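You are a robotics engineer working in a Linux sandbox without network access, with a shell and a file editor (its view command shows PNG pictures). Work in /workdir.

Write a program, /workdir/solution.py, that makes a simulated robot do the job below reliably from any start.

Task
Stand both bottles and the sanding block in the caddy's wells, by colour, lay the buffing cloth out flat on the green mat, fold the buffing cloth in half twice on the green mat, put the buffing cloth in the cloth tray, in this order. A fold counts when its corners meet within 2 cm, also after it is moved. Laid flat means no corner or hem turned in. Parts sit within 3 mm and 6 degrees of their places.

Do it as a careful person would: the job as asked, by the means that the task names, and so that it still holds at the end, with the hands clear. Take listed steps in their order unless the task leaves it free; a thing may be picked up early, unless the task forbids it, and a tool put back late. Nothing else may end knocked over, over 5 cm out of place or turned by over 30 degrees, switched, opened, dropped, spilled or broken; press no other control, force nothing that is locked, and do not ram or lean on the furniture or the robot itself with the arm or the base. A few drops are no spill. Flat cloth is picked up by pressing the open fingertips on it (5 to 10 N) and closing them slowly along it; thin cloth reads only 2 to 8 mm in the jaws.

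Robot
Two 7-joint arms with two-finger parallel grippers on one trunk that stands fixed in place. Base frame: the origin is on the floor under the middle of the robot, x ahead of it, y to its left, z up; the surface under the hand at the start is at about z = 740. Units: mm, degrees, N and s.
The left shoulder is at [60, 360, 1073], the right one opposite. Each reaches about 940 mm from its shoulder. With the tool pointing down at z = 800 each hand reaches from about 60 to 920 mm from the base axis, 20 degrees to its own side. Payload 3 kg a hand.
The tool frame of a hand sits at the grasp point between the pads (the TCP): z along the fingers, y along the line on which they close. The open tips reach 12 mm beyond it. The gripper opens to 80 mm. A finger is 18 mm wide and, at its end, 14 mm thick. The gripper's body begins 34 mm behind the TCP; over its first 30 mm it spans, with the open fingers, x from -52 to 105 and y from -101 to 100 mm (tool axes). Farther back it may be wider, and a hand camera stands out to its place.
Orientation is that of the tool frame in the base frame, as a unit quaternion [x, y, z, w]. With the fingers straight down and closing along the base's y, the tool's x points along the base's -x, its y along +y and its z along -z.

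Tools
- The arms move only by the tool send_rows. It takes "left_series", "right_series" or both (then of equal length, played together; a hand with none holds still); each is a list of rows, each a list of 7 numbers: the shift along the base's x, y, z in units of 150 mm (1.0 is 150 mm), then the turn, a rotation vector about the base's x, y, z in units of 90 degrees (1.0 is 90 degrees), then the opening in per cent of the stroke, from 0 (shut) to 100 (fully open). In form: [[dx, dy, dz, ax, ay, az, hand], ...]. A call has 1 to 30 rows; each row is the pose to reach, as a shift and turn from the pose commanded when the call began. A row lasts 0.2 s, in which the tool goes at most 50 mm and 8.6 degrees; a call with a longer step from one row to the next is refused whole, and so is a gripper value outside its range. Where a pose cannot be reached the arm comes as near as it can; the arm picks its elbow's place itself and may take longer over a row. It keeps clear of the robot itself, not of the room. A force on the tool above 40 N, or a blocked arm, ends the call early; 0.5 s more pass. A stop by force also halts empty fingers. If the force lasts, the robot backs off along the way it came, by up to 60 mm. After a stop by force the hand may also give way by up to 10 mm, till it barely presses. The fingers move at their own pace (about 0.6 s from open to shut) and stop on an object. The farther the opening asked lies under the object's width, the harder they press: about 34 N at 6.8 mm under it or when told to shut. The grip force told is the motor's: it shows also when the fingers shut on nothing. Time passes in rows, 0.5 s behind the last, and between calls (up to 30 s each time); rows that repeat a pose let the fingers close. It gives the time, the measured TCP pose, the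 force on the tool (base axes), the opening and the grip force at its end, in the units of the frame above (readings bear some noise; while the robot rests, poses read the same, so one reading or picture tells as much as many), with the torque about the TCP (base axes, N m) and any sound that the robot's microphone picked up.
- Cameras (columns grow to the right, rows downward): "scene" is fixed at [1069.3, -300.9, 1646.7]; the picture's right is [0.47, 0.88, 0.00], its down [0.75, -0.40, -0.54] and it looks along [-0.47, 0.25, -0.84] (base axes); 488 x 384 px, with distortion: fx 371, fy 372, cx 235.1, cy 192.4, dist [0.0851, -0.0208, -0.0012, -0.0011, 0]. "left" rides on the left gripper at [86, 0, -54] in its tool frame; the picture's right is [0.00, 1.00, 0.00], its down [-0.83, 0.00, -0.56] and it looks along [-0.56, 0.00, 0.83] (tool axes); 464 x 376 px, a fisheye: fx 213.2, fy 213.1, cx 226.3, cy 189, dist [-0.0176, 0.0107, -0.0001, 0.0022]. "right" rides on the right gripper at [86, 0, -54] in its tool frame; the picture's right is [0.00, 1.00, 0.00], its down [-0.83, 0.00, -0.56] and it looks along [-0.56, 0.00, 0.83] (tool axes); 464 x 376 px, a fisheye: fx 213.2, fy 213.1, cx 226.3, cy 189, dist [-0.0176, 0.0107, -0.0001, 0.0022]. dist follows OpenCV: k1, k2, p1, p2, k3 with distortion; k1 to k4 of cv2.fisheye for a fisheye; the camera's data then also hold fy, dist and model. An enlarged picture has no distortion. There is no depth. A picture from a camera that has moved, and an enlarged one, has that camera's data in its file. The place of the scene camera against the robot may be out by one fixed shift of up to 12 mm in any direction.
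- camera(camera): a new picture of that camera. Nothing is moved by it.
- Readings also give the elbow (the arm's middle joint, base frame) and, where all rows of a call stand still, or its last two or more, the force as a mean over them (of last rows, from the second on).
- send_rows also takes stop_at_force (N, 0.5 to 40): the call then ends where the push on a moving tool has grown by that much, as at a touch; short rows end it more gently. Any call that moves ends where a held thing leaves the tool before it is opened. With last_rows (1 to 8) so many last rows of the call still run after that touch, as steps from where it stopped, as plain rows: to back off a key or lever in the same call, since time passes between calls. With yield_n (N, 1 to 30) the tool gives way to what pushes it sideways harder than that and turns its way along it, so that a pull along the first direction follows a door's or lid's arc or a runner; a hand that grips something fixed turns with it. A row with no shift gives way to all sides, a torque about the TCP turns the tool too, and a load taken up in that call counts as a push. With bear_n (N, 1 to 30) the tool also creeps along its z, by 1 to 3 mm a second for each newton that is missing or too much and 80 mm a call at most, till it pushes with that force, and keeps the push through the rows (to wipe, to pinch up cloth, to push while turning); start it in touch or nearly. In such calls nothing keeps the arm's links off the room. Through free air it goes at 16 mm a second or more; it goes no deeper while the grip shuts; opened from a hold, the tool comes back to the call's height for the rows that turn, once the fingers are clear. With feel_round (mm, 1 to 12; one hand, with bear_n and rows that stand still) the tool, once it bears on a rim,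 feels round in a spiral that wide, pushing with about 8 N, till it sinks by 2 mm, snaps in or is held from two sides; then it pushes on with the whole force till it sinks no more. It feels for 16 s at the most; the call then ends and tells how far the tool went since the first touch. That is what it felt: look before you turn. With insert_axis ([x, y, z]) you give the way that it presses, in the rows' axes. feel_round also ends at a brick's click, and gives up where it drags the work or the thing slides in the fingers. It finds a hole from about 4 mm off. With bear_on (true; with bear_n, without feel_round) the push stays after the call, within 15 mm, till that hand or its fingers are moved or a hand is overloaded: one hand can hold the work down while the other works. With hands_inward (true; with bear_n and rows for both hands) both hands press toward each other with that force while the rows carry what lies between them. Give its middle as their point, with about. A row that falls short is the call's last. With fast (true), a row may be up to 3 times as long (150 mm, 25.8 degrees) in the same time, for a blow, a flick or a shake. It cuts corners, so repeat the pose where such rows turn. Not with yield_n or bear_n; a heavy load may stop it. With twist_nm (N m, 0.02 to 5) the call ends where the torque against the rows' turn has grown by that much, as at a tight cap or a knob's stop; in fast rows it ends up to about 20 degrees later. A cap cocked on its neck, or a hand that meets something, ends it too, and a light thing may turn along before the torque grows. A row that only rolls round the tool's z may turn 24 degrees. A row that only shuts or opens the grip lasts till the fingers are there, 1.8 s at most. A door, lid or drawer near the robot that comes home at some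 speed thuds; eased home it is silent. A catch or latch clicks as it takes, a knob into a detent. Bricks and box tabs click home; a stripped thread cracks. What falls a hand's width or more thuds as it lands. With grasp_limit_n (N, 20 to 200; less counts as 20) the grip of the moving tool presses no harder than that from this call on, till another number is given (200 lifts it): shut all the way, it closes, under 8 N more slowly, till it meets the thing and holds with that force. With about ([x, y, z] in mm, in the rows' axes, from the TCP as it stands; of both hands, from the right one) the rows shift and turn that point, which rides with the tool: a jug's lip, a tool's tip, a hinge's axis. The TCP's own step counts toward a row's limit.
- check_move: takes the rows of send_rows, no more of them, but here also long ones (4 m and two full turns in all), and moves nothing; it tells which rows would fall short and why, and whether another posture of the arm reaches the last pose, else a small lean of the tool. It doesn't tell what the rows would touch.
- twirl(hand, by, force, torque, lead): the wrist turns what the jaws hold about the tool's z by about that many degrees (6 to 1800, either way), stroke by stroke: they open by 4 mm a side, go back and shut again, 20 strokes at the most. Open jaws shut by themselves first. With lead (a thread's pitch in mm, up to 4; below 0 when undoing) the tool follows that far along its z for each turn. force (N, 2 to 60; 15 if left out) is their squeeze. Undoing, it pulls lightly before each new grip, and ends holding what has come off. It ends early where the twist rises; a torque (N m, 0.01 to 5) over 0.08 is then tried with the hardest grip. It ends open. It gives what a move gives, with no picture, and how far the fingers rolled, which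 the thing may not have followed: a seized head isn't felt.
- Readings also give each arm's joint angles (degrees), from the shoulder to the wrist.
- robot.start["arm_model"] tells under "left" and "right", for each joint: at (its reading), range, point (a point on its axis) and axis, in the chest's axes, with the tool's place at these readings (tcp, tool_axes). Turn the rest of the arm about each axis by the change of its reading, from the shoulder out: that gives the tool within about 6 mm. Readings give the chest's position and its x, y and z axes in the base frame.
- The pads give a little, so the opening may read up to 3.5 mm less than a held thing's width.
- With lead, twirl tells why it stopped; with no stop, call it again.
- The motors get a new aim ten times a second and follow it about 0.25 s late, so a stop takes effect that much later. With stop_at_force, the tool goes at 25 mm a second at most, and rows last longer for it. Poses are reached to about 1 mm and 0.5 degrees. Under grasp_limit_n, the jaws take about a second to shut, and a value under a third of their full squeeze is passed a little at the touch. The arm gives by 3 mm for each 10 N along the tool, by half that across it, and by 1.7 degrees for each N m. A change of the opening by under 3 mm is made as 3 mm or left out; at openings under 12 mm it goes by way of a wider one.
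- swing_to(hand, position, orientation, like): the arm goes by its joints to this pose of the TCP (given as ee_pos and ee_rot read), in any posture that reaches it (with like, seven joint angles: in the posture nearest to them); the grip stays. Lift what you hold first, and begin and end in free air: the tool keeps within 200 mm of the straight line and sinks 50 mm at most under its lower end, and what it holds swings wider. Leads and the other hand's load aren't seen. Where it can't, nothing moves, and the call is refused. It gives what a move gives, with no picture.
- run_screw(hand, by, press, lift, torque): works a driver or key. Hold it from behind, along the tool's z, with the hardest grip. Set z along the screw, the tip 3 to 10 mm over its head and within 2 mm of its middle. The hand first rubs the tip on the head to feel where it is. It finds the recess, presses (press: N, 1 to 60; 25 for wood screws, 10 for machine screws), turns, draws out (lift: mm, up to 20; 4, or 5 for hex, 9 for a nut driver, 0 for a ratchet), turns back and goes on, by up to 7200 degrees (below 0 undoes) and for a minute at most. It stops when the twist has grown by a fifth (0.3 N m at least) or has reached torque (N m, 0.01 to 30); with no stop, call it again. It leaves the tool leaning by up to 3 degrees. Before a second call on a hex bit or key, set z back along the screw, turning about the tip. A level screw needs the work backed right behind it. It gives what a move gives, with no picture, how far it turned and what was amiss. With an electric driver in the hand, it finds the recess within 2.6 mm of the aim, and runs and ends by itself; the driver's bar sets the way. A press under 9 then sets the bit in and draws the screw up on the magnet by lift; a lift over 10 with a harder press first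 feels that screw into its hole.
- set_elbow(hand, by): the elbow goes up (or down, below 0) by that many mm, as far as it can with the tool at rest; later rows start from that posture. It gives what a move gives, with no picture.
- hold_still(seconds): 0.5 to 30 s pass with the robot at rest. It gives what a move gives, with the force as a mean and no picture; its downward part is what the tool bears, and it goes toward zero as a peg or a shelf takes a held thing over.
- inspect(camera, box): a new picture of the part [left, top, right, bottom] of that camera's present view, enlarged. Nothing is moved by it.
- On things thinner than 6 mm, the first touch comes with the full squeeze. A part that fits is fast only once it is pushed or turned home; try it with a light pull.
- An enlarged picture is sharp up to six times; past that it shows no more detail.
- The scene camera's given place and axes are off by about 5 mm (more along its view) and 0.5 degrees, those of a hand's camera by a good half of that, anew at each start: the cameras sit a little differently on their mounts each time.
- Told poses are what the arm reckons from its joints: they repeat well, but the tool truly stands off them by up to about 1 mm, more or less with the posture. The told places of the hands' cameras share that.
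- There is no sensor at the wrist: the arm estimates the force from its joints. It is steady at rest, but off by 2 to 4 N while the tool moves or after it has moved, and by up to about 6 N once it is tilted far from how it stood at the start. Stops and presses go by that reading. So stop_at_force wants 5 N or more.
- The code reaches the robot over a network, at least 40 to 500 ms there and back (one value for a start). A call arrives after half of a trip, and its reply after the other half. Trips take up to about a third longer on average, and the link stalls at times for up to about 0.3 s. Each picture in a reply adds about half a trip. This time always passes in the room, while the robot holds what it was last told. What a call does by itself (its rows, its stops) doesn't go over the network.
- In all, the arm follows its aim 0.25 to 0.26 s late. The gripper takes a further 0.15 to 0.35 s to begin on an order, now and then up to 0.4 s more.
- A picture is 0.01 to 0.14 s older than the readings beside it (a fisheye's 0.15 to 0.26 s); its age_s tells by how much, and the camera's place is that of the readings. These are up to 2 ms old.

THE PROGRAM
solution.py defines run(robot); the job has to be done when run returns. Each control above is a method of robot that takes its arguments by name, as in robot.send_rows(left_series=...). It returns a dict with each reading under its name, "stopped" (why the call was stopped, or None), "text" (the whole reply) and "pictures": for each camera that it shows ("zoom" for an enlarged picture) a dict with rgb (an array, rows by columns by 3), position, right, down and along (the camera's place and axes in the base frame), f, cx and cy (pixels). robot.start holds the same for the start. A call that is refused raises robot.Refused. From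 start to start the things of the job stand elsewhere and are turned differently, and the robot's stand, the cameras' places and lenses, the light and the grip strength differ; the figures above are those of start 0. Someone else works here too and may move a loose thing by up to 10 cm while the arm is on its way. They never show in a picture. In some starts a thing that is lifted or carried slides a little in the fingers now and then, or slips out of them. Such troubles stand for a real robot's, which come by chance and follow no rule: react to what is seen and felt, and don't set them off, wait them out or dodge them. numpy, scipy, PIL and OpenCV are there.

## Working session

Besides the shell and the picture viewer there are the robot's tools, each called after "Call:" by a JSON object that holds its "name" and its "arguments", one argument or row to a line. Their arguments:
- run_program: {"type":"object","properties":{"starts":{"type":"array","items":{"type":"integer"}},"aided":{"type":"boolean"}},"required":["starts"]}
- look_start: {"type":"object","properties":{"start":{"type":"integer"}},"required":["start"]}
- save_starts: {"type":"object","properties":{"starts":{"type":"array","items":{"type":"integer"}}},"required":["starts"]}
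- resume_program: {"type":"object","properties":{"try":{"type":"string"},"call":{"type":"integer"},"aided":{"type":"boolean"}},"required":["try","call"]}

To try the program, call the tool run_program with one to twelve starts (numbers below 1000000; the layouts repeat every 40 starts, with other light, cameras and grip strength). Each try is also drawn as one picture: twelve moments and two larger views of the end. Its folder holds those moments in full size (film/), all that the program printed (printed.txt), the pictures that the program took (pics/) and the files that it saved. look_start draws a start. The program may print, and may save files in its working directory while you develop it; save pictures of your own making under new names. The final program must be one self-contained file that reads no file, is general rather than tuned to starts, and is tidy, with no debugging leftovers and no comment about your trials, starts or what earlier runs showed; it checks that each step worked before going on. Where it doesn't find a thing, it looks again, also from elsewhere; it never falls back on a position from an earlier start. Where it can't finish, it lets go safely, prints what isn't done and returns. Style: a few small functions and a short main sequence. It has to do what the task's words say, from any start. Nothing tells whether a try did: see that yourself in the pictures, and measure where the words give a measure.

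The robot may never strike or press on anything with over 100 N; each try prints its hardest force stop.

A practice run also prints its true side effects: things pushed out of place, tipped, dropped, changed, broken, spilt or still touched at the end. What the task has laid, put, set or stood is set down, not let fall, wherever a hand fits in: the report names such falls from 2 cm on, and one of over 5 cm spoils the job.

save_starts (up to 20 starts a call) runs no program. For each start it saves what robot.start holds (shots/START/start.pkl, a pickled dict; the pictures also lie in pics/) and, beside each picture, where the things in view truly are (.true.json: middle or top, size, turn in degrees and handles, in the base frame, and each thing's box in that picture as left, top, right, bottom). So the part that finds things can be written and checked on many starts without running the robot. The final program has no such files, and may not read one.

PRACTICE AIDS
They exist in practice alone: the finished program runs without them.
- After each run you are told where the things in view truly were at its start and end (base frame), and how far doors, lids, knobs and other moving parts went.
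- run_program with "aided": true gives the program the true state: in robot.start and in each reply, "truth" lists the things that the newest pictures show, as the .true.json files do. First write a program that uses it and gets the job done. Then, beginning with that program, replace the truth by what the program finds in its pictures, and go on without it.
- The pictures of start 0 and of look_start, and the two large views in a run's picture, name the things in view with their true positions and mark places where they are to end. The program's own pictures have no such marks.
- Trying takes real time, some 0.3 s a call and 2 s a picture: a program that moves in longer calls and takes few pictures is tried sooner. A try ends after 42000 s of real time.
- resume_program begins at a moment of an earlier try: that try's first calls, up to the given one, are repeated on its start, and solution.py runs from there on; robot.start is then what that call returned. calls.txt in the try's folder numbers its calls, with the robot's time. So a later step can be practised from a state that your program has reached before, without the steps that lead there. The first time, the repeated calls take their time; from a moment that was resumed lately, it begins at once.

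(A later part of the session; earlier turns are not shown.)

```bash
cd /workdir; cat src/g_fold.py src/h_main.py
```

```text
# ---------------------------------------------------------------- folding and stowing the cloth

FOLD_GAP, LANDING = 50.0, 36.0      # scoop for the first fold, and how far short of the lower hem it ends
END_GAP, END_DEPTH, END_LANDING = 45.0, 1.9, 44.0       # the same at the end of the once folded cloth
END_INSET, END_WIDTH = 30.0, 100.0                      # from its open side to the first hand, and on to the second
SPINE_GAP, SPINE_DEPTH = 44.0, 3.1                      # scoop at the second crease
NEST = 14.0                         # the inner layer gains this much in the second fold
SHORT = np.array([[7], [0], [0], [0]])                  # the top layer draws back this far whenever it is laid
SHEAR = np.array([[1], [0.7], [0.2], [0]])              # how far the four layers follow a sliding finger


def seen_near(rig, hand, mat, xy):
    """The points of cloth round a place on the mat, from that place, as the camera of a holding hand shows them."""
    plan = Plan(picture(rig, hand), xy, 70, MAT + 3, 0.7)
    mask = ndimage.binary_opening(cloth_mask(plan, mat), iterations=2)
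    return plan.points[mask.ravel(), :2] - xy


def corner_near(rig, hand, mat, xy, back, out):
    """The corner of the lying cloth near a place, whose two edges face these ways."""
    points = seen_near(rig, hand, mat, xy)
    if len(points) < 500:
        return xy
    points = points[np.linalg.norm(points - points[np.argmax(points @ (out + back))], axis=1) < 30]
    return xy + np.percentile(points @ back, 98) * back + np.percentile(points @ out, 99) * out


def at_edge(spots, outline, inward, gap):
    """The poses of a scoop, each shifted to where the edge truly is in front of its fingers."""
    def shift(xy):
        points = outline[np.abs((outline - xy) @ left_of(inward)) < 13] - xy
        return min(points @ inward, default=SHY - gap) + gap - SHY

    return {h: changed(q, xy=q[:2] + shift(q[:2] + TIP * finger_way(q)[:2]) * inward) for h, q in spots.items()}


def smooth_corner(rig, corner, across, along):
    """Smooths a corner next to a grip: twice across the edge that was gripped, and once along it."""
    for inset in (13, 36):
        smooth(rig, corner + inset * along + 6 * across, across, END_DEPTH)
    smooth(rig, corner + 6 * along + 18 * across, along, END_DEPTH)


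def zigzag(start, angle, steps):
    return [pair_poses(start + run * way(angle - 90), MAT + z, angle, WIDTH) for run, z in steps]


def reaching_pair(middle, z, angle):
    """Both hands one behind the other, tilted as far as the farther one needs it and lifted clear of the bench."""
    for tilt in range(0, 31, 2):
        poses = pair_poses(middle, z, angle, END_WIDTH, tilt * np.sign(way(angle)[0]) * way(angle))
        if all(stretch(h, q) < ARM_SPAN for h, q in poses.items()):
            break
    lift = max(0, 9 - min(map(body_height, poses.values())))
    return {h: changed(q, z=z + lift) for h, q in poses.items()}


def end_over_end(obstacles, a, b):
    """The cost, the poses to scoop and those to carry for the easiest way to lay corner a of the once folded cloth
    onto corner b. Its open side runs between them and faces the robot."""
    options, inward = [], unit(b - a)
    across = -left_of(inward) * np.sign(inward[1])
    start = a + (END_INSET + END_WIDTH / 2) * across
    for hand, tilt in itertools.product(HANDS, (0, 7)):
        angle = 90 + wrap(heading(-SIDE[hand] * across) - 90)
        spots = pair_poses(start + (END_GAP - SHY) * inward, MAT + 17, angle, END_WIDTH, tilt * across)
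        path = [reaching_pair(start + run * inward + 2 * across, MAT + z, angle)
                for run, z in ((105, 88), (HALF, 108), (200, 96), (norm(b - a) - END_LANDING, 48))]
        cost = (strain({h: scooping(q, inward, END_DEPTH, END_GAP) for h, q in spots.items()}, obstacles, True)
                + strain(path[-1], obstacles, True) + tilt)
        options.append((cost, spots, path))
    return min(options, key=first)


def place_for_folds(mat, obstacles, side):
    """Where the open side of the once folded cloth is best laid, for its end on this side to be folded over:
    its middle and its angle."""
    def cost(start, angle):
        end = side * HALF * way(angle)
        return (sum(end_over_end(obstacles, start + error + end, start + error - end)[0] for error in ((8, -15), (8, 15)))
                + sum(strain(s, obstacles) for s in zigzag(start - end / 12, angle, [(210, 130), (LANDING, 22)]))
                + 6 * max(0, 20 + overhang(mat, start + HALF / 2 * way(angle - 90), angle, (CLOTH, HALF))))

    return min(((mat.at(u + 2.4 * abs(turn), v), mat.angle + 90 + side * turn)
                for u in (-168, -181) for v in range(-40, 41, 16) for turn in range(0, 25, 6)), key=lambda place: cost(*place))


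def lay_half_over(rig, mat, sheet, start, angle):
    """Lifts the flat cloth by its near hem, lays half of it away from the robot and the other half back on top,
    onto the lower corners as they are seen. Returns those corners."""
    (_, spots), middle = min(((hem_grasp(mat, rig.obstacles, m, unit(sheet.centre - m), WIDTH), m) for m in sheet.middles
                              if m[0] < sheet.centre[0] - 60), key=lambda o: o[0][0])
    inward = unit(sheet.centre - middle)
    facing = heading(inward) + 90
    lift = zigzag(middle, facing, [(60, 150)]) + swing(middle + 90 * inward, facing, start - 66 * way(angle - 90), angle, MAT + 315, WIDTH)
    require(spots and scoop(rig, at_edge(spots, sheet.outline, inward, FOLD_GAP), inward, HEM_DEPTH, FOLD_GAP) and carry(rig, lift, hold=5)
            and carry(rig, zigzag(start, angle, ((-66, 270), (210, 130), (170, 108), (120, 78))), step=22, hold=1), 'the first fold was not made')
    for steps in ([(LANDING + 30, 62)], [(LANDING + 12, 38), (LANDING, 22)]):
        left, right = (corner_near(rig, h, mat, start + SIDE[h] * HALF * way(angle), way(angle + 90), SIDE[h] * way(angle))
                       for h in HANDS)
        log('  corners', left.round(), right.round(), ((left + right) / 2 - start).round())
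        start, angle = (left + right) / 2, heading(left - right)
        require(carry(rig, zigzag(start, angle, steps), step=15, hold=1), 'the first fold was not made')
    let_go(rig, HANDS)
    for end in (1, -1):
        smooth_corner(rig, start + end * HALF * way(angle), way(angle - 90), -end * way(angle))
    return left, right


def take_end(rig, spots, near, inward):
    """Grips both layers at an end by their faces. The hand at the crease goes first and raises the edge for the other one."""
    far, spots = OTHER[near], {**spots, near: changed(spots[near], xy=spots[near][:2] - 12 * inward)}
    raised = changed(spots[far], xy=spots[far][:2] + 12 * inward + 13 * unit((spots[near] - spots[far])[:2]), z=MAT + 52)
    depths = pin(rig, spots, inward, END_DEPTH, END_GAP)
    return (depths and gather(rig, {far: spots[far]}, inward, depths, END_GAP) and carry(rig, [{far: raised}], step=10, exact=True)
            and gather(rig, {near: spots[near]}, inward, depths, END_GAP))


def lay_end_over(rig, strip, a, b):
    """Lays the end of the once folded cloth that has corner a onto the one with corner b.
    The opening hands go on forward as far as there is room, so that the gripped edge does not fall back."""
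    inward, (cost, spots, path) = unit(b - a), end_over_end(rig.obstacles, a, b)
    near = min(HANDS, key=lambda h: norm(spots[h][:2] - a))
    if not take_end(rig, at_edge(spots, strip.outline, inward, END_GAP), near, inward):
        return False
    dbg_end(rig, near, inward, 'shut')
    if not carry(rig, path[:2], step=18, hold=1, exact=True):
        return False
    dbg_end(rig, near, inward, 'up')
    if not carry(rig, path[2:], step=18, hold=1, exact=True):
        return False
    room = next((run for run in range(30, 0, -5) if all(clearance(changed(q, xy=q[:2] + run * inward), rig.obstacles) > 6
                                                        for q in path[-1].values())), 0)
    log('RESULT fold2', near, round(cost), rig.opening(near), rig.opening(OTHER[near]), room, '@', rig.robot.calls)
    rig.grip(HANDS, [16, 30])
    rig.move({h: [changed(q, xy=q[:2] + room * inward, z=q[2] + up, gap=30) for up in (5, 90)] for h, q in path[-1].items()}, step=10)
    return True


def spine_of(square, lead):
    """The middle of the second crease, which faces about this way, and the way that it faces."""
    middles = np.roll(square.middles, -np.argmax(square.middles @ lead), axis=0)
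    return middles[0], unit(middles[0] - middles[2] + left_of(middles[3] - middles[1]))


def draw_into_tray(rig, hand, tray, square, lead):
    """Takes the folded cloth by its second crease, which faces this way, and draws it over the rim into the tray.
    The grip is well away from the open side, where it would pull the layers apart."""
    middle, lead = spine_of(square, lead)
    middle, into = middle - SIDE[hand] * 28 * left_of(lead), SIDE[hand] * tray.axes[1]
    spots = at_edge({hand: pose(middle, MAT + 17, yaw_for(hand, middle, heading(lead) + 90, 180), gap=0)}, square.outline, -lead, SPINE_GAP)
    q = spots[hand]
    path = [changed(q, z=830)] + [changed(q, xy=tray.at(u, SIDE[hand] * v), z=z, yaw=q[3] + wrap(heading(into) - heading(lead)))
                                  for u, v, z in ((-8, -110, 830), (22, 15, 830), (31, 48, 800), (36, 68, TRAY_FLOOR + 20))]
    if not scoop(rig, spots, -lead, SPINE_DEPTH, SPINE_GAP):
        return False
    dbg_end(rig, hand, -lead, 'spine')
    if not carry(rig, [{hand: p} for p in path], step=15, hold=1):
        return False
    dbg_end(rig, hand, -into, 'laid')
    let_go(rig, [hand])
    return True


def folded_shape(rig, mat, xy, long):
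    """The sides of the folded cloth round a place, which must be half as wide as the cloth and this long."""
    view = see_cloth(rig, mat, xy, long / 2 + 62)
    dbg(rig, 's', view)
    quad = Quad(view.outline)
    log('RESULT shape', np.round(quad.spans), round(quad.blunt), round(quad.ragged), 'call', rig.robot.calls)
    require(quad.matches(HALF + 5, long, 32), 'the cloth is not folded in half')
    return quad


def match_pair(rig, strip, corner, aim):
    """Slides an upper corner of the once folded cloth to this offset from the lower one. Returns both."""
    inward, lower = strip.inward(corner), np.array([*corner, MAT + 2])
    for attempt in range(4):
        stack = Stack(rig, corner, inward, MAT)
        if stack.below and norm(stack.below[0] - lower) < 14:
            lower = stack.below[0]
        shift = (lower - stack.top)[:2] + aim
        if attempt == 3 or norm(shift) < 6 + 1.5 * attempt:
            return np.array([stack.top, lower])
        nudge(rig, stack.top[:2] + 22 * inward, inward, shift, MAT)


def apart(corners):
    return np.linalg.norm(corners[:, None] - corners, axis=2).max()


def outer_tips(rig, mat, xy, inward, floor):
    """The corners that stick out of the folded cloth round a place."""
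    view = ClothView(Plan(look_down(rig, nearer_hand(xy), xy, 100), xy, 100, floor + 3, 0.7), mat)
    tips = view.outline[signal.find_peaks(np.tile(view.outline @ -inward, 2), prominence=1.1)[0] % len(view.outline)]
    tips = [np.array([*(tip - inward), floor + 3]) for tip in tips if norm(tip - xy) < 50]
    dbg_tips(rig, view, tips)
    return tips


def tracked(expected, top, tips):
    """The four corners, from the top one down: each tip that is seen replaces the nearest expected one."""
    corners = np.array([top, expected[1] + SHEAR[1] * (top - expected[0]), *expected[2:]])
    tips = np.array([t for i, t in enumerate(tips) if all(norm((t - other)[:2]) > 5.5 for other in [top, *tips[:i]])]).reshape(-1, 3)
    found = dict(zip(*optimize.linear_sum_assignment(((corners[1:, None, :2] - tips[:, :2]) ** 2).sum(2))))
    for i, k in found.items():
        if i and 3 - i not in found:
            corners[4 - i] += 0.6 * (tips[k] - corners[1 + i])
        corners[1 + i] = tips[k]
    return corners


def match_stack(rig, mat, square, corners, floor):
    """Slides the upper layers at the open corner onto the lower ones. Takes and returns the four corners, the top one first."""
    inward = square.inward(corners[3, :2])
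    for attempt in range(5):
        stack = Stack(rig, corners[3, :2], inward, floor)
        corners = tracked(corners, stack.top, outer_tips(rig, mat, corners[3, :2], inward, floor) + stack.below)
        corners[:, 2] = np.linspace(stack.top[2], floor + 3, 4)
        shift = min(np.mgrid[-30:31:2, -30:31:2, :1].reshape(3, -1).T, key=lambda s: apart((corners + SHEAR * s)[:, :2]) + 0.2 * norm(s))
        dbg_think(rig, corners, shift)
        if attempt == 4 or (apart(corners[:, :2]) < 11 + attempt or norm(shift) < 4) and (attempt or apart(corners) < 15):
            require(stack.sure > 0.7, 'a corner of the cloth is turned in')
            return corners
        nudge(rig, stack.top[:2] + 24 * inward, inward, 1.15 * shift[:2] - inward, floor)
        corners = corners + SHEAR * shift


def require_meeting(corners, limit):
    require(apart(corners) < limit, f'the corners of the folded cloth are {apart(corners):.0f} mm apart')


def fold_once(rig, mat, sheet, side):
    """Folds the flat cloth in half. Returns the corners that meet at each end, those on this side first."""
    a, b = lay_half_over(rig, mat, sheet, *place_for_folds(mat, rig.obstacles, side))[::side]
    strip = folded_shape(rig, mat, mat.at(-70, 0), CLOTH)
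    out = 2 * unit(strip.middles[3] - strip.centre)
    ends = [match_pair(rig, strip, a, NEST * unit(b - a) + out), match_pair(rig, strip, b, 6 * unit(b - a) + out)]
    for corners in ends:
        require_meeting(corners, 19)
    return ends


def fold_again(rig, mat, ends):
    """Folds the cloth in half once more, its first end onto the other. Returns the way that the new crease faces."""
    a, b = (corners[1, :2] for corners in ends)
    for _ in range(3):
        strip = folded_shape(rig, mat, mat.at(-70, 0), CLOTH)
        if lay_end_over(rig, strip, a, b):
            dbg_look(rig, unit(b - a), 'dropped')
            smooth_corner(rig, b, unit(a - b), unit(strip.middles[1] - strip.middles[3]))
            square = folded_shape(rig, mat, strip.centre + (b - a) / 4, HALF + 5)
            corners = match_stack(rig, mat, square, ends[1][[0, 0, 0, 1]] + SHORT * [*unit(a - b), 0], MAT)
            require_meeting(corners, 19)
            return square, unit(a - b), corners
        let_go(rig, HANDS)
    raise Failed('the second fold was not made')


def stow(rig, mat, tray, square, lead, corners):
    """Puts the folded cloth in the tray, and sets its corners right again. The lower ones keep their place against the crease."""
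    hand = 'left' if mat.local(tray.centre)[1] > 0 else 'right'
    for _ in range(3):
        square = folded_shape(rig, mat, square.centre, HALF + 5)
        if draw_into_tray(rig, hand, tray, square, lead):
            stowed = folded_shape(rig, mat, tray.centre, HALF + 5)
            log('RESULT in tray', (tray.local(stowed.centre) * [1, SIDE[hand]]).round(), round(tray.inset(stowed.outline).min()), round(SIDE[hand] * wrap(heading(stowed.middles[0] - stowed.middles[2]) - tray.angle, 90)))
            require(tray.inset(stowed.outline).min() > -6, 'the cloth does not lie in the tray')
            (old, faced), (new, faces) = spine_of(square, lead), spine_of(stowed, SIDE[hand] * tray.axes[1])
            corners = put(corners + SHORT * [*faced, 0] - [*old, MAT], [*(new - 4 * faces), TRAY_FLOOR, heading(faces) - heading(faced)])
            return require_meeting(match_stack(rig, mat, stowed, corners, TRAY_FLOOR), 19)
        put_down(rig, mat)
    raise Failed('the cloth was not put in the tray')


# ---------------------------------------------------------------- the job

def find_tray(rig, tray, caddy):
    """Looks where the tray stands now, and notes its rim and the caddy as the things to keep clear of."""
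    cam = look_down(rig, nearer_hand(tray.centre), tray.centre, 230)
    tray = find_sheet([cam], 'blue', TRAY_SIZE, TRAY_RIM - 3) or survey(rig, tray)[1]
    rim = [[*tray.at(*p), TRAY_RIM] for t in np.linspace(-105, 105, 15) for edge in (-105, 105) for p in ((t, edge), (edge, t))]
    rig.obstacles = np.vstack([caddy, rim])
    log('tray', (tray.centre - rig.robot.T['cloth tray_top']['top'][:2]).round(), round(wrap(tray.angle - rig.robot.T['cloth tray_top']['yaw'], 90)))
    return tray


def do_cloth(rig, mat, tray, caddy):
    """Spreads the cloth, folds it twice and stows it. Where a step goes wrong, it is spread anew."""
    side, open_corner = int(np.sign(mat.local(tray.centre)[1])), None
    for attempts_left in range(11, -1, -1):
        try:
            tray = find_tray(rig, tray, caddy)
            sheet, open_corner = spread_cloth(rig, mat, tray, open_corner), None
            dbg_flat(rig, mat, sheet, side)
            open_corner = mat.at(-190, -side * HALF)
            ends = fold_once(rig, mat, sheet, side)
            folded = fold_again(rig, mat, ends)
            tray = find_tray(rig, tray, caddy)
            open_corner = tray.at(-HALF / 2, -side * HALF / 2)
            stow(rig, mat, tray, *folded)
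            dbg_done(rig)
            return
        except Failed as problem:
            dbg_failed(rig, problem)
            put_down(rig, mat)
            if not attempts_left:
                raise


def run(robot):
    robot = Spy(robot)  # DBG
    rig = Rig(robot)
    robot.rig = rig  # DBG
    try:
        mat, tray = survey(rig)
        rig.obstacles = caddy = fill_caddy(rig, mat, tray)
        for hand in HANDS:
            mat = measure_mat(rig, hand, mat)
        rig.mat_dbg = (mat.centre, mat.angle, mat.size)  # DBG
        do_cloth(rig, mat, tray, caddy)
    except (Failed, robot.Refused) as problem:
        print('The job is not done:', problem)
    park(rig)
```

```bash
cd /workdir; cat src/d2_stack.py src/e_hold.py
```

```text
# ---------------------------------------------------------------- seeing the layers at a corner

def hem_map(cam, corner, inward, floor):
    """A map of a corner with its tip toward the last row: the places, and how much each looks like a hem,
    which is a step from lit cloth down into shade."""
    across, along = np.meshgrid(np.arange(-55, 55, 0.5), np.arange(85, -30, -0.5))
    places = corner + across[..., None] * left_of(inward) + along[..., None] * inward
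    uv = project(cam, np.c_[places.reshape(-1, 2), np.full(along.size, floor)]).astype(np.float32).reshape(places.shape)
    red, green, blue = cv2.split(cv2.remap(cam['rgb'].astype(np.float32), uv, None, cv2.INTER_LINEAR, borderMode=cv2.BORDER_REPLICATE))
    light = np.log(0.6 * red + 0.4 * green + 12)
    light -= cv2.GaussianBlur(light, (0, 0), 4) / 2
    down, aside = (ndimage.gaussian_filter(light, 0.8, order) for order in ((1, 0), (0, 1)))
    cloth = ndimage.maximum_filter1d((red > 1.22 * green) & (red > 1.5 * blue), 7, axis=0)
    return places, np.clip(np.hypot(1.4 * down, aside) / 0.04 - 0.3, 0, 1) * (cloth & (down < 0.3 * np.abs(aside)))


def follow_hems(gain):
    """For each cell, the score of the best path that slopes down to it from the first column, and its last step."""
    steps = np.arange(-2, 7)[:, None]
    cost = np.where(steps < 1, 0.28, 0.02) * (steps - 1) ** 2
    scores, taken = [np.zeros(len(gain))], []
    for column in gain.T:
        options = np.pad(scores[-1], 6)[np.arange(len(gain)) + 6 - steps] - 0.03 * cost
        scores.append(0.03 * column + 0.97 * options.max(0))
        taken.append(steps[options.argmax(0), 0])
    return np.array(scores[1:]).T, np.array(taken).T


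def trace_corner(gain):
    """The two hems that best meet in a corner: their score, the corner's cell, and their row in each column."""
    left, right = follow_hems(gain), [m[:, ::-1] for m in follow_hems(gain[:, ::-1])]
    score = np.sqrt(left[0].clip(0) * right[0].clip(0))
    cell = np.unravel_index(score.argmax(), score.shape)
    rows = np.full(gain.shape[1], cell[0])
    for (_, taken), onward, end in ((left, -1, 0), (right, 1, len(rows) - 1)):
        for k in range(cell[1], end, onward):
            rows[k + onward] = np.clip(rows[k] - taken[rows[k], k], 0, len(gain) - 1)
    tip = ndimage.gaussian_filter1d(rows * 1.0, 2).argmax()
    return score[cell], (rows[tip], tip), rows


def peel(cam, corner, inward, floor):
    """The scores and the seeming places of the corners of the three highest layers in a picture."""
    places, hems = hem_map(cam, corner, inward, floor)
    rows, covered = np.arange(len(hems))[:, None], 0
    for _ in range(3):
        passed = ndimage.shift(np.cumsum(np.clip(2 * hems - 0.6, 0, 1), axis=0), (5, 0), order=0)
        score, cell, path = trace_corner(np.maximum(hems * (0.6 + 0.4 * np.exp(-passed / 1.5)), covered))
        yield score, np.array([*places[cell], floor])
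        hems = hems * np.maximum.accumulate((rows > path + 12) | ((rows >= path) & (hems < 0.3)), axis=0)
        covered = 0.45 * (np.abs(rows - path) <= 2)


def look_at_corner(rig, corner, inward, slant):
    """An enlarged picture of a corner of the folded cloth from outside it, at a slant that shows its layers."""
    hand, xy = nearer_hand(corner), corner + 30 * inward
    q = view_pose([*xy, MAT], 320, yaw_for(hand, xy, heading(inward)), slant=slant)
    make_way(rig, hand)
    rig.move({hand: [changed(rig.aim[hand], z=max(rig.aim[hand][2], 930)), changed(q, z=max(q[2], 930)), q]}, hold=1)
    return picture(rig, hand, put(box_body(120, 120, 0, 20), [*xy, MAT, heading(inward) + 45]))


class Stack:
    """The corners of the two highest layers at a corner of the folded cloth, and the outermost tip below them.
    Two pictures tell how high each one is."""

    def __init__(self, rig, corner, inward, floor):
        cams = [look_at_corner(rig, corner, inward, slant) for slant in (30, 48)]
        found = []
        for layer in zip(*(peel(cam, corner, inward, floor) for cam in cams)):
            scores, tips = map(np.array, zip(*layer))
            rays = np.array([(cam['position'] - tip) / (cam['position'][2] - floor) for cam, tip in zip(cams, tips)])
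            parallax = rays[1] - rays[0]
            height = np.clip(((tips[0] - tips[1]) @ parallax + 0.3) / (parallax @ parallax + 0.05), 1, 30)
            tips += height * rays
            found.append((scores[1] - 0.04 * max(0, norm(tips[0] - tips[1]) - 3), tips.mean(0)))
        (self.sure, self.top), self.below = found[0], [tip for score, tip in found[1:] if score > 0.72]
        dbg_stack(rig, cams, corner, inward, floor, found)


# ---------------------------------------------------------------- holding the cloth

FINGER = 13.0           # thickness of a fingertip
SHY = 5.0               # a scoop's outer fingertip lands this far off the edge


def holds(rig, hands):
    return all(rig.opening(h) > 0.8 for h in hands)


def tipped(q, lean):
    """The pose with the whole hand turned about a level axis."""
    turned_to = Rot.from_rotvec([lean[1], -lean[0], 0], degrees=True) * tool_rot(q)
    axis = turned_to.apply([0, 0, 1])
    q = changed(q, lean=unit(axis[:2]) * np.degrees(np.arccos(np.clip(-axis[2], -1, 1))))
    return changed(q, yaw=q[3] - (tool_rot(q).inv() * turned_to).as_rotvec(degrees=True)[2])


def resting(q, floor):
    """The pose at the height at which the lowest edge of the fingertips is on a floor."""
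    return changed(q, z=floor + np.abs(tool_rot(q).as_matrix()[2]) @ [9, q[6] / 2 + FINGER, TIP])


def pair_poses(middle, z, angle, width, lean=(0, 0), gap=0.0):
    """Both hands on a line that runs at this angle from the right one to the left one, cameras outward.
    Hands that are close lean apart."""
    apart = np.clip((220 - width) / 5, 0, 22)
    return {h: tipped(pose(middle + SIDE[h] * width / 2 * way(angle), z, angle - 90 - 90 * SIDE[h],
                           -SIDE[h] * apart * way(angle), gap), lean) for h in HANDS}


def strain(poses, obstacles, exact=False):
    """The awkwardness of one hand's pose or of both, with what it costs to have one hand behind the other."""
    taken = {h: q if exact else leaned_out(h, q) for h, q in poses.items()}
    cost = sum(awkwardness(h, q, obstacles) + 0.3 * norm(q[4:6] - poses[h][4:6]) + q[2] - poses[h][2]
               for h, q in taken.items())
    if len(poses) > 1:
        left, right = poses['left'], poses['right']
        limit = 98 - 0.085 * (left[0] + right[0] - 1200) - 0.03 * (left[2] - MAT)
        cost += 0.16 * max(0, abs(wrap(heading(left - right) - 90)) + 28 - limit) ** 2
    return cost


def carry(rig, stations, **how):
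    """Takes the holding hands through stations of poses. Tells whether they got there with the cloth."""
    stopped = rig.move({h: [s[h] for s in stations] for h in stations[0]}, **{'step': 30, **how})
    return not stopped and holds(rig, stations[0])


def swing(middle, angle, goal, goal_angle, z, width):
    return [pair_poses(middle + (goal - middle) * t, z, angle + (goal_angle - angle) * t, width)
            for t in np.linspace(0, 1, 2 + int(abs(goal_angle - angle) / 8))]


def touch_down(rig, spots, depth):
    """Sets the open fingertips gently on the mat, or on cloth that is at most this deep."""
    for h in spots:
        make_way(rig, h)
    if (rig.move({h: [changed(rig.aim[h], z=max(rig.aim[h][2], OVER)), changed(q, z=OVER)] for h, q in spots.items()})
            or rig.move({h: [resting(q, MAT + 70), resting(q, MAT + depth + 14), resting(q, MAT + depth + 4)]
                         for h, q in spots.items()}, step=30, exact=True)):
        return False
    for h, q in spots.items():
        rig.move({h: [resting(q, MAT - 1.5)]}, step=1.4, exact=True, stop_at_force=12)
    for h, q in spots.items():
        rig.grip([h], [q[6]] * 2, bear_n=7)
    log('  pressed', [(round(float(rig.pos(h)[2] - resting(q, MAT)[2]), 1), rig.read[h + '_ft_force'][2], round(float(rig.rot(h).inv().apply(rig.read[h + '_moment'])[0]), 2)) for h, q in spots.items()])
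    return True


def shut(rig, hands):
    """Closes the fingers slowly, and eases their press on the mat as they meet. Tells whether they hold the cloth."""
    for _ in range(3):
        gap = min(rig.opening(h) for h in hands)
        if gap < 22 or not rig.grip(hands, np.linspace(gap - 6, 12, int(gap / 7))):
            break
    rig.read = rig.robot.send_rows(**{h + '_series': [[0, 0, up / 150, 0, 0, 0, 0] for up in (1, 2, 2, 2.5, 3, 3)]
                                      for h in hands}, grasp_limit_n=30)
    if rig.read['stopped']:
        rig.grip(hands, [0])
    for h in hands:
        if rig.opening(h) > 8:
            o = rig.opening(h), rig.read[h + '_gripper_force']  # DBG
            rig.grip([h], [16])
            rig.grip([h], [0])
            log('RESULT jam', *o, rig.opening(h))
        rig.aim[h] = rig.measured(h, 0)
    log('  shut', [rig.opening(h) for h in hands], 'call', rig.robot.calls)
    return holds(rig, hands)


def pinch(rig, spots, depth):
    """Presses the open fingertips on the cloth and closes them along it, which raises a ridge in its top layer."""
    return touch_down(rig, spots, depth) and shut(rig, spots)


def scooping(q, inward, depth, gap):
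    """From the pose in which the fingers end shut: the one at this opening that has the inner fingertip
    on cloth of this depth and the outer one on the mat."""
    slope = depth / (FINGER + max(gap, 20))
    q = tipped(changed(q, xy=q[:2] - gap / 2 * inward, gap=gap), np.degrees(slope) * inward)
    return changed(q, z=MAT + depth - slope * gap / 2 + np.abs(tool_rot(q).as_matrix()[2]) @ [9, 0, TIP])


def level(rig, hand, inward):
    """Tilts a hand till both fingertips bear alike. Returns how much higher the inner one is."""
    gap = rig.aim[hand][6]
    for _ in range(5):
        rig.grip([hand], [gap] * 3, bear_n=14)
        force = np.array(rig.read[hand + '_ft_force'])
        moment = 1000 * np.array(rig.read[hand + '_moment']) + np.cross([0, 0, TIP], force)
        bias = moment[:2] @ left_of(inward) / max(force[2], 3) / (gap + FINGER) * 2
        log('  level', hand, round(bias, 2))
        if abs(bias) < 0.42:
            break
        turn = 0.7 * np.clip(bias, -1, 1) * left_of(inward) / 90
        rig.read = rig.robot.send_rows(**{hand + '_series': [[0, 0, 0, *turn.tolist(), 0, gap / 0.8]]})
    axis = rig.rot(hand).apply([0, 1, 0])
    return axis[2] * np.sign(axis[:2] @ inward) * (gap + FINGER)


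def slide(rig, paths, ease=0.0):
    """Takes hands that press on the cloth through poses, counted from where they are. The fingers lag, so they are a row ahead."""
    rig.read = rig.robot.send_rows(**{
        h + '_series': [row(path[0][:3], tool_rot(path[0]), changed(a, z=a[2] + ease, gap=b[6]))
                        for a, b in zip(path, path[1:] + path[-1:])] for h, path in paths.items()})
    for h, path in paths.items():
        rig.aim[h] = rig.measured(h, path[-1][6])


def pin(rig, spots, inward, depth, gap):
    """Sets the inner fingertip of each hand on the cloth and the outer one beside its edge. Returns the cloth's depths."""
    if touch_down(rig, {h: scooping(q, inward, depth, gap) for h, q in spots.items()}, 3):
        return {h: level(rig, h, inward) for h in spots}
    return None


def gather(rig, spots, inward, depths, gap):
    """Slides the outer fingertips along the mat up to the pinning ones, which takes all layers at the edge."""
    slide(rig, {h: [scooping(q, inward, depths[h], g) for g in np.linspace(gap, 12, int(gap / 4))] for h, q in spots.items()}, 1.5)
    return shut(rig, spots)


def scoop(rig, spots, inward, depth, gap):
    depths = pin(rig, spots, inward, depth, gap)
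    return depths and gather(rig, spots, inward, depths, gap)


def scoop_old(rig, spots, inward, depth, gap):
    paths = {h: [scooping(q, inward, depth, g) for g in np.linspace(gap, 12, int(gap / 5))] for h, q in spots.items()}
    if not touch_down(rig, {h: path[0] for h, path in paths.items()}, 3):
        return False
    log('  depth old', gap)
    rig.read = rig.robot.send_rows(**{h + '_series': [row(path[0][:3], tool_rot(path[0]), q) for q in path[1:]]
                                      for h, path in paths.items()})
    return shut(rig, spots)


def smooth(rig, edge, inward, depth):
    """Unrolls an edge that is curled up: the inner fingertip pins the cloth while the outer one sweeps out over it."""
    def sweep(hand, turn, tilt):
        q = pose(xy, 0, yaw_for(hand, xy, heading(inward) + turn), tilt * left_of(inward))
        path = [resting(tipped(changed(q, xy=xy - gap / 2 * inward, gap=gap), -2.3 * inward), MAT) for gap in np.linspace(12, 78, 10)]
        cost = max(awkwardness(hand, p, rig.obstacles) for p in path[::3]) + abs(tilt) + 5 * (hand != nearer_hand(xy))
        return cost, hand, path

    xy = edge + 70 * inward
    cost, hand, path = min(itertools.starmap(sweep, itertools.product(HANDS, (90, -90), (0, 15, -15, 30, -30))), key=first)
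    log('  smooth', hand, edge.round(), round(cost))
    if cost < 140:
        if touch_down(rig, {hand: path[0]}, depth + 3):
            slide(rig, {hand: path})
        rig.rise(hand, MAT + 70)


def nudge(rig, xy, inward, shift, floor):
    """Slides the cloth at a point near a corner along under the shut fingertips."""
    shift = shift * min(1, 35 / norm(shift))
    options = [(awkwardness(h, q, rig.obstacles) + tilt + turn % 180 / 9 + 9 * (h != nearer_hand(xy)), h, q)
               for h in HANDS for turn in range(0, 360, 90) for tilt in (0, 15, 30)
               for q in [resting(pose(xy, 0, yaw_for(h, xy, heading(inward) + turn), tilt * outward(h, xy), 0), floor)]]
    _, hand, q = min(options, key=lambda o: o[0] + 0.02 * abs(o[2][3] - rig.aim[o[1]][3]))
    make_way(rig, hand)
    if not (rig.move({hand: [changed(rig.aim[hand], z=max(rig.aim[hand][2], OVER)), changed(q, z=OVER)]})
            or rig.move({hand: [changed(q, z=q[2] + 30), changed(q, z=q[2] + 9)]}, step=30, hold=1, exact=True)):
        f0 = rig.read[hand + '_ft_force'][2]  # DBG
        rig.move({hand: [changed(q, z=q[2] + 1)]}, step=0.9, exact=True, stop_at_force=5)
        log('  nudge', shift.round(), round(rig.pos(hand)[2] - q[2], 1), f0, rig.read[hand + '_ft_force'][2])
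        slide(rig, {hand: [changed(q, xy=xy + t * shift) for t in np.linspace(0, 1, 4 + int(norm(shift) / 4))]}, -1)
    rig.rise(hand, floor + 80)
    rig.aim[hand][6] = 80


def let_go(rig, hands, gap=30):
    """Opens the fingers and draws them back."""
    gap = max(gap, *(rig.aim[h][6] for h in hands))
    rig.grip(hands, [gap, gap])
    ways = {}
    for h in hands:
        q = rig.measured(h, gap)
        q[:3] -= 40 * finger_way(q)
        ways[h] = [q, changed(q, z=q[2] + 60)]
    rig.move(ways, step=25)


def put_down(rig, mat):
    """Lowers whatever still hangs in a hand onto the mat and lets go."""
    for hand in sorted(HANDS, key=lambda h: (holds(rig, [h]), h == nearer_hand(mat.centre))):
        if rig.aim[hand][6] < 1:
            q = rig.measured(hand, 0)
            if holds(rig, [hand]) and q[2] > MAT + 60 and rig.aim[OTHER[hand]][6] > 1:
                rig.move({h: [changed(rig.aim[h], xy=rig.pos(h)[:2] + [0, 70 * SIDE[h]], z=rig.pos(h)[2])] for h in HANDS})
                park(rig, [OTHER[hand]])
                q = changed(q, xy=mat.at(*np.clip(mat.local(q[:2]), -80, 40)), lean=(0, 0))
                rig.move({hand: [q, changed(q, z=MAT + 60)]}, step=30)
            let_go(rig, [hand])
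```

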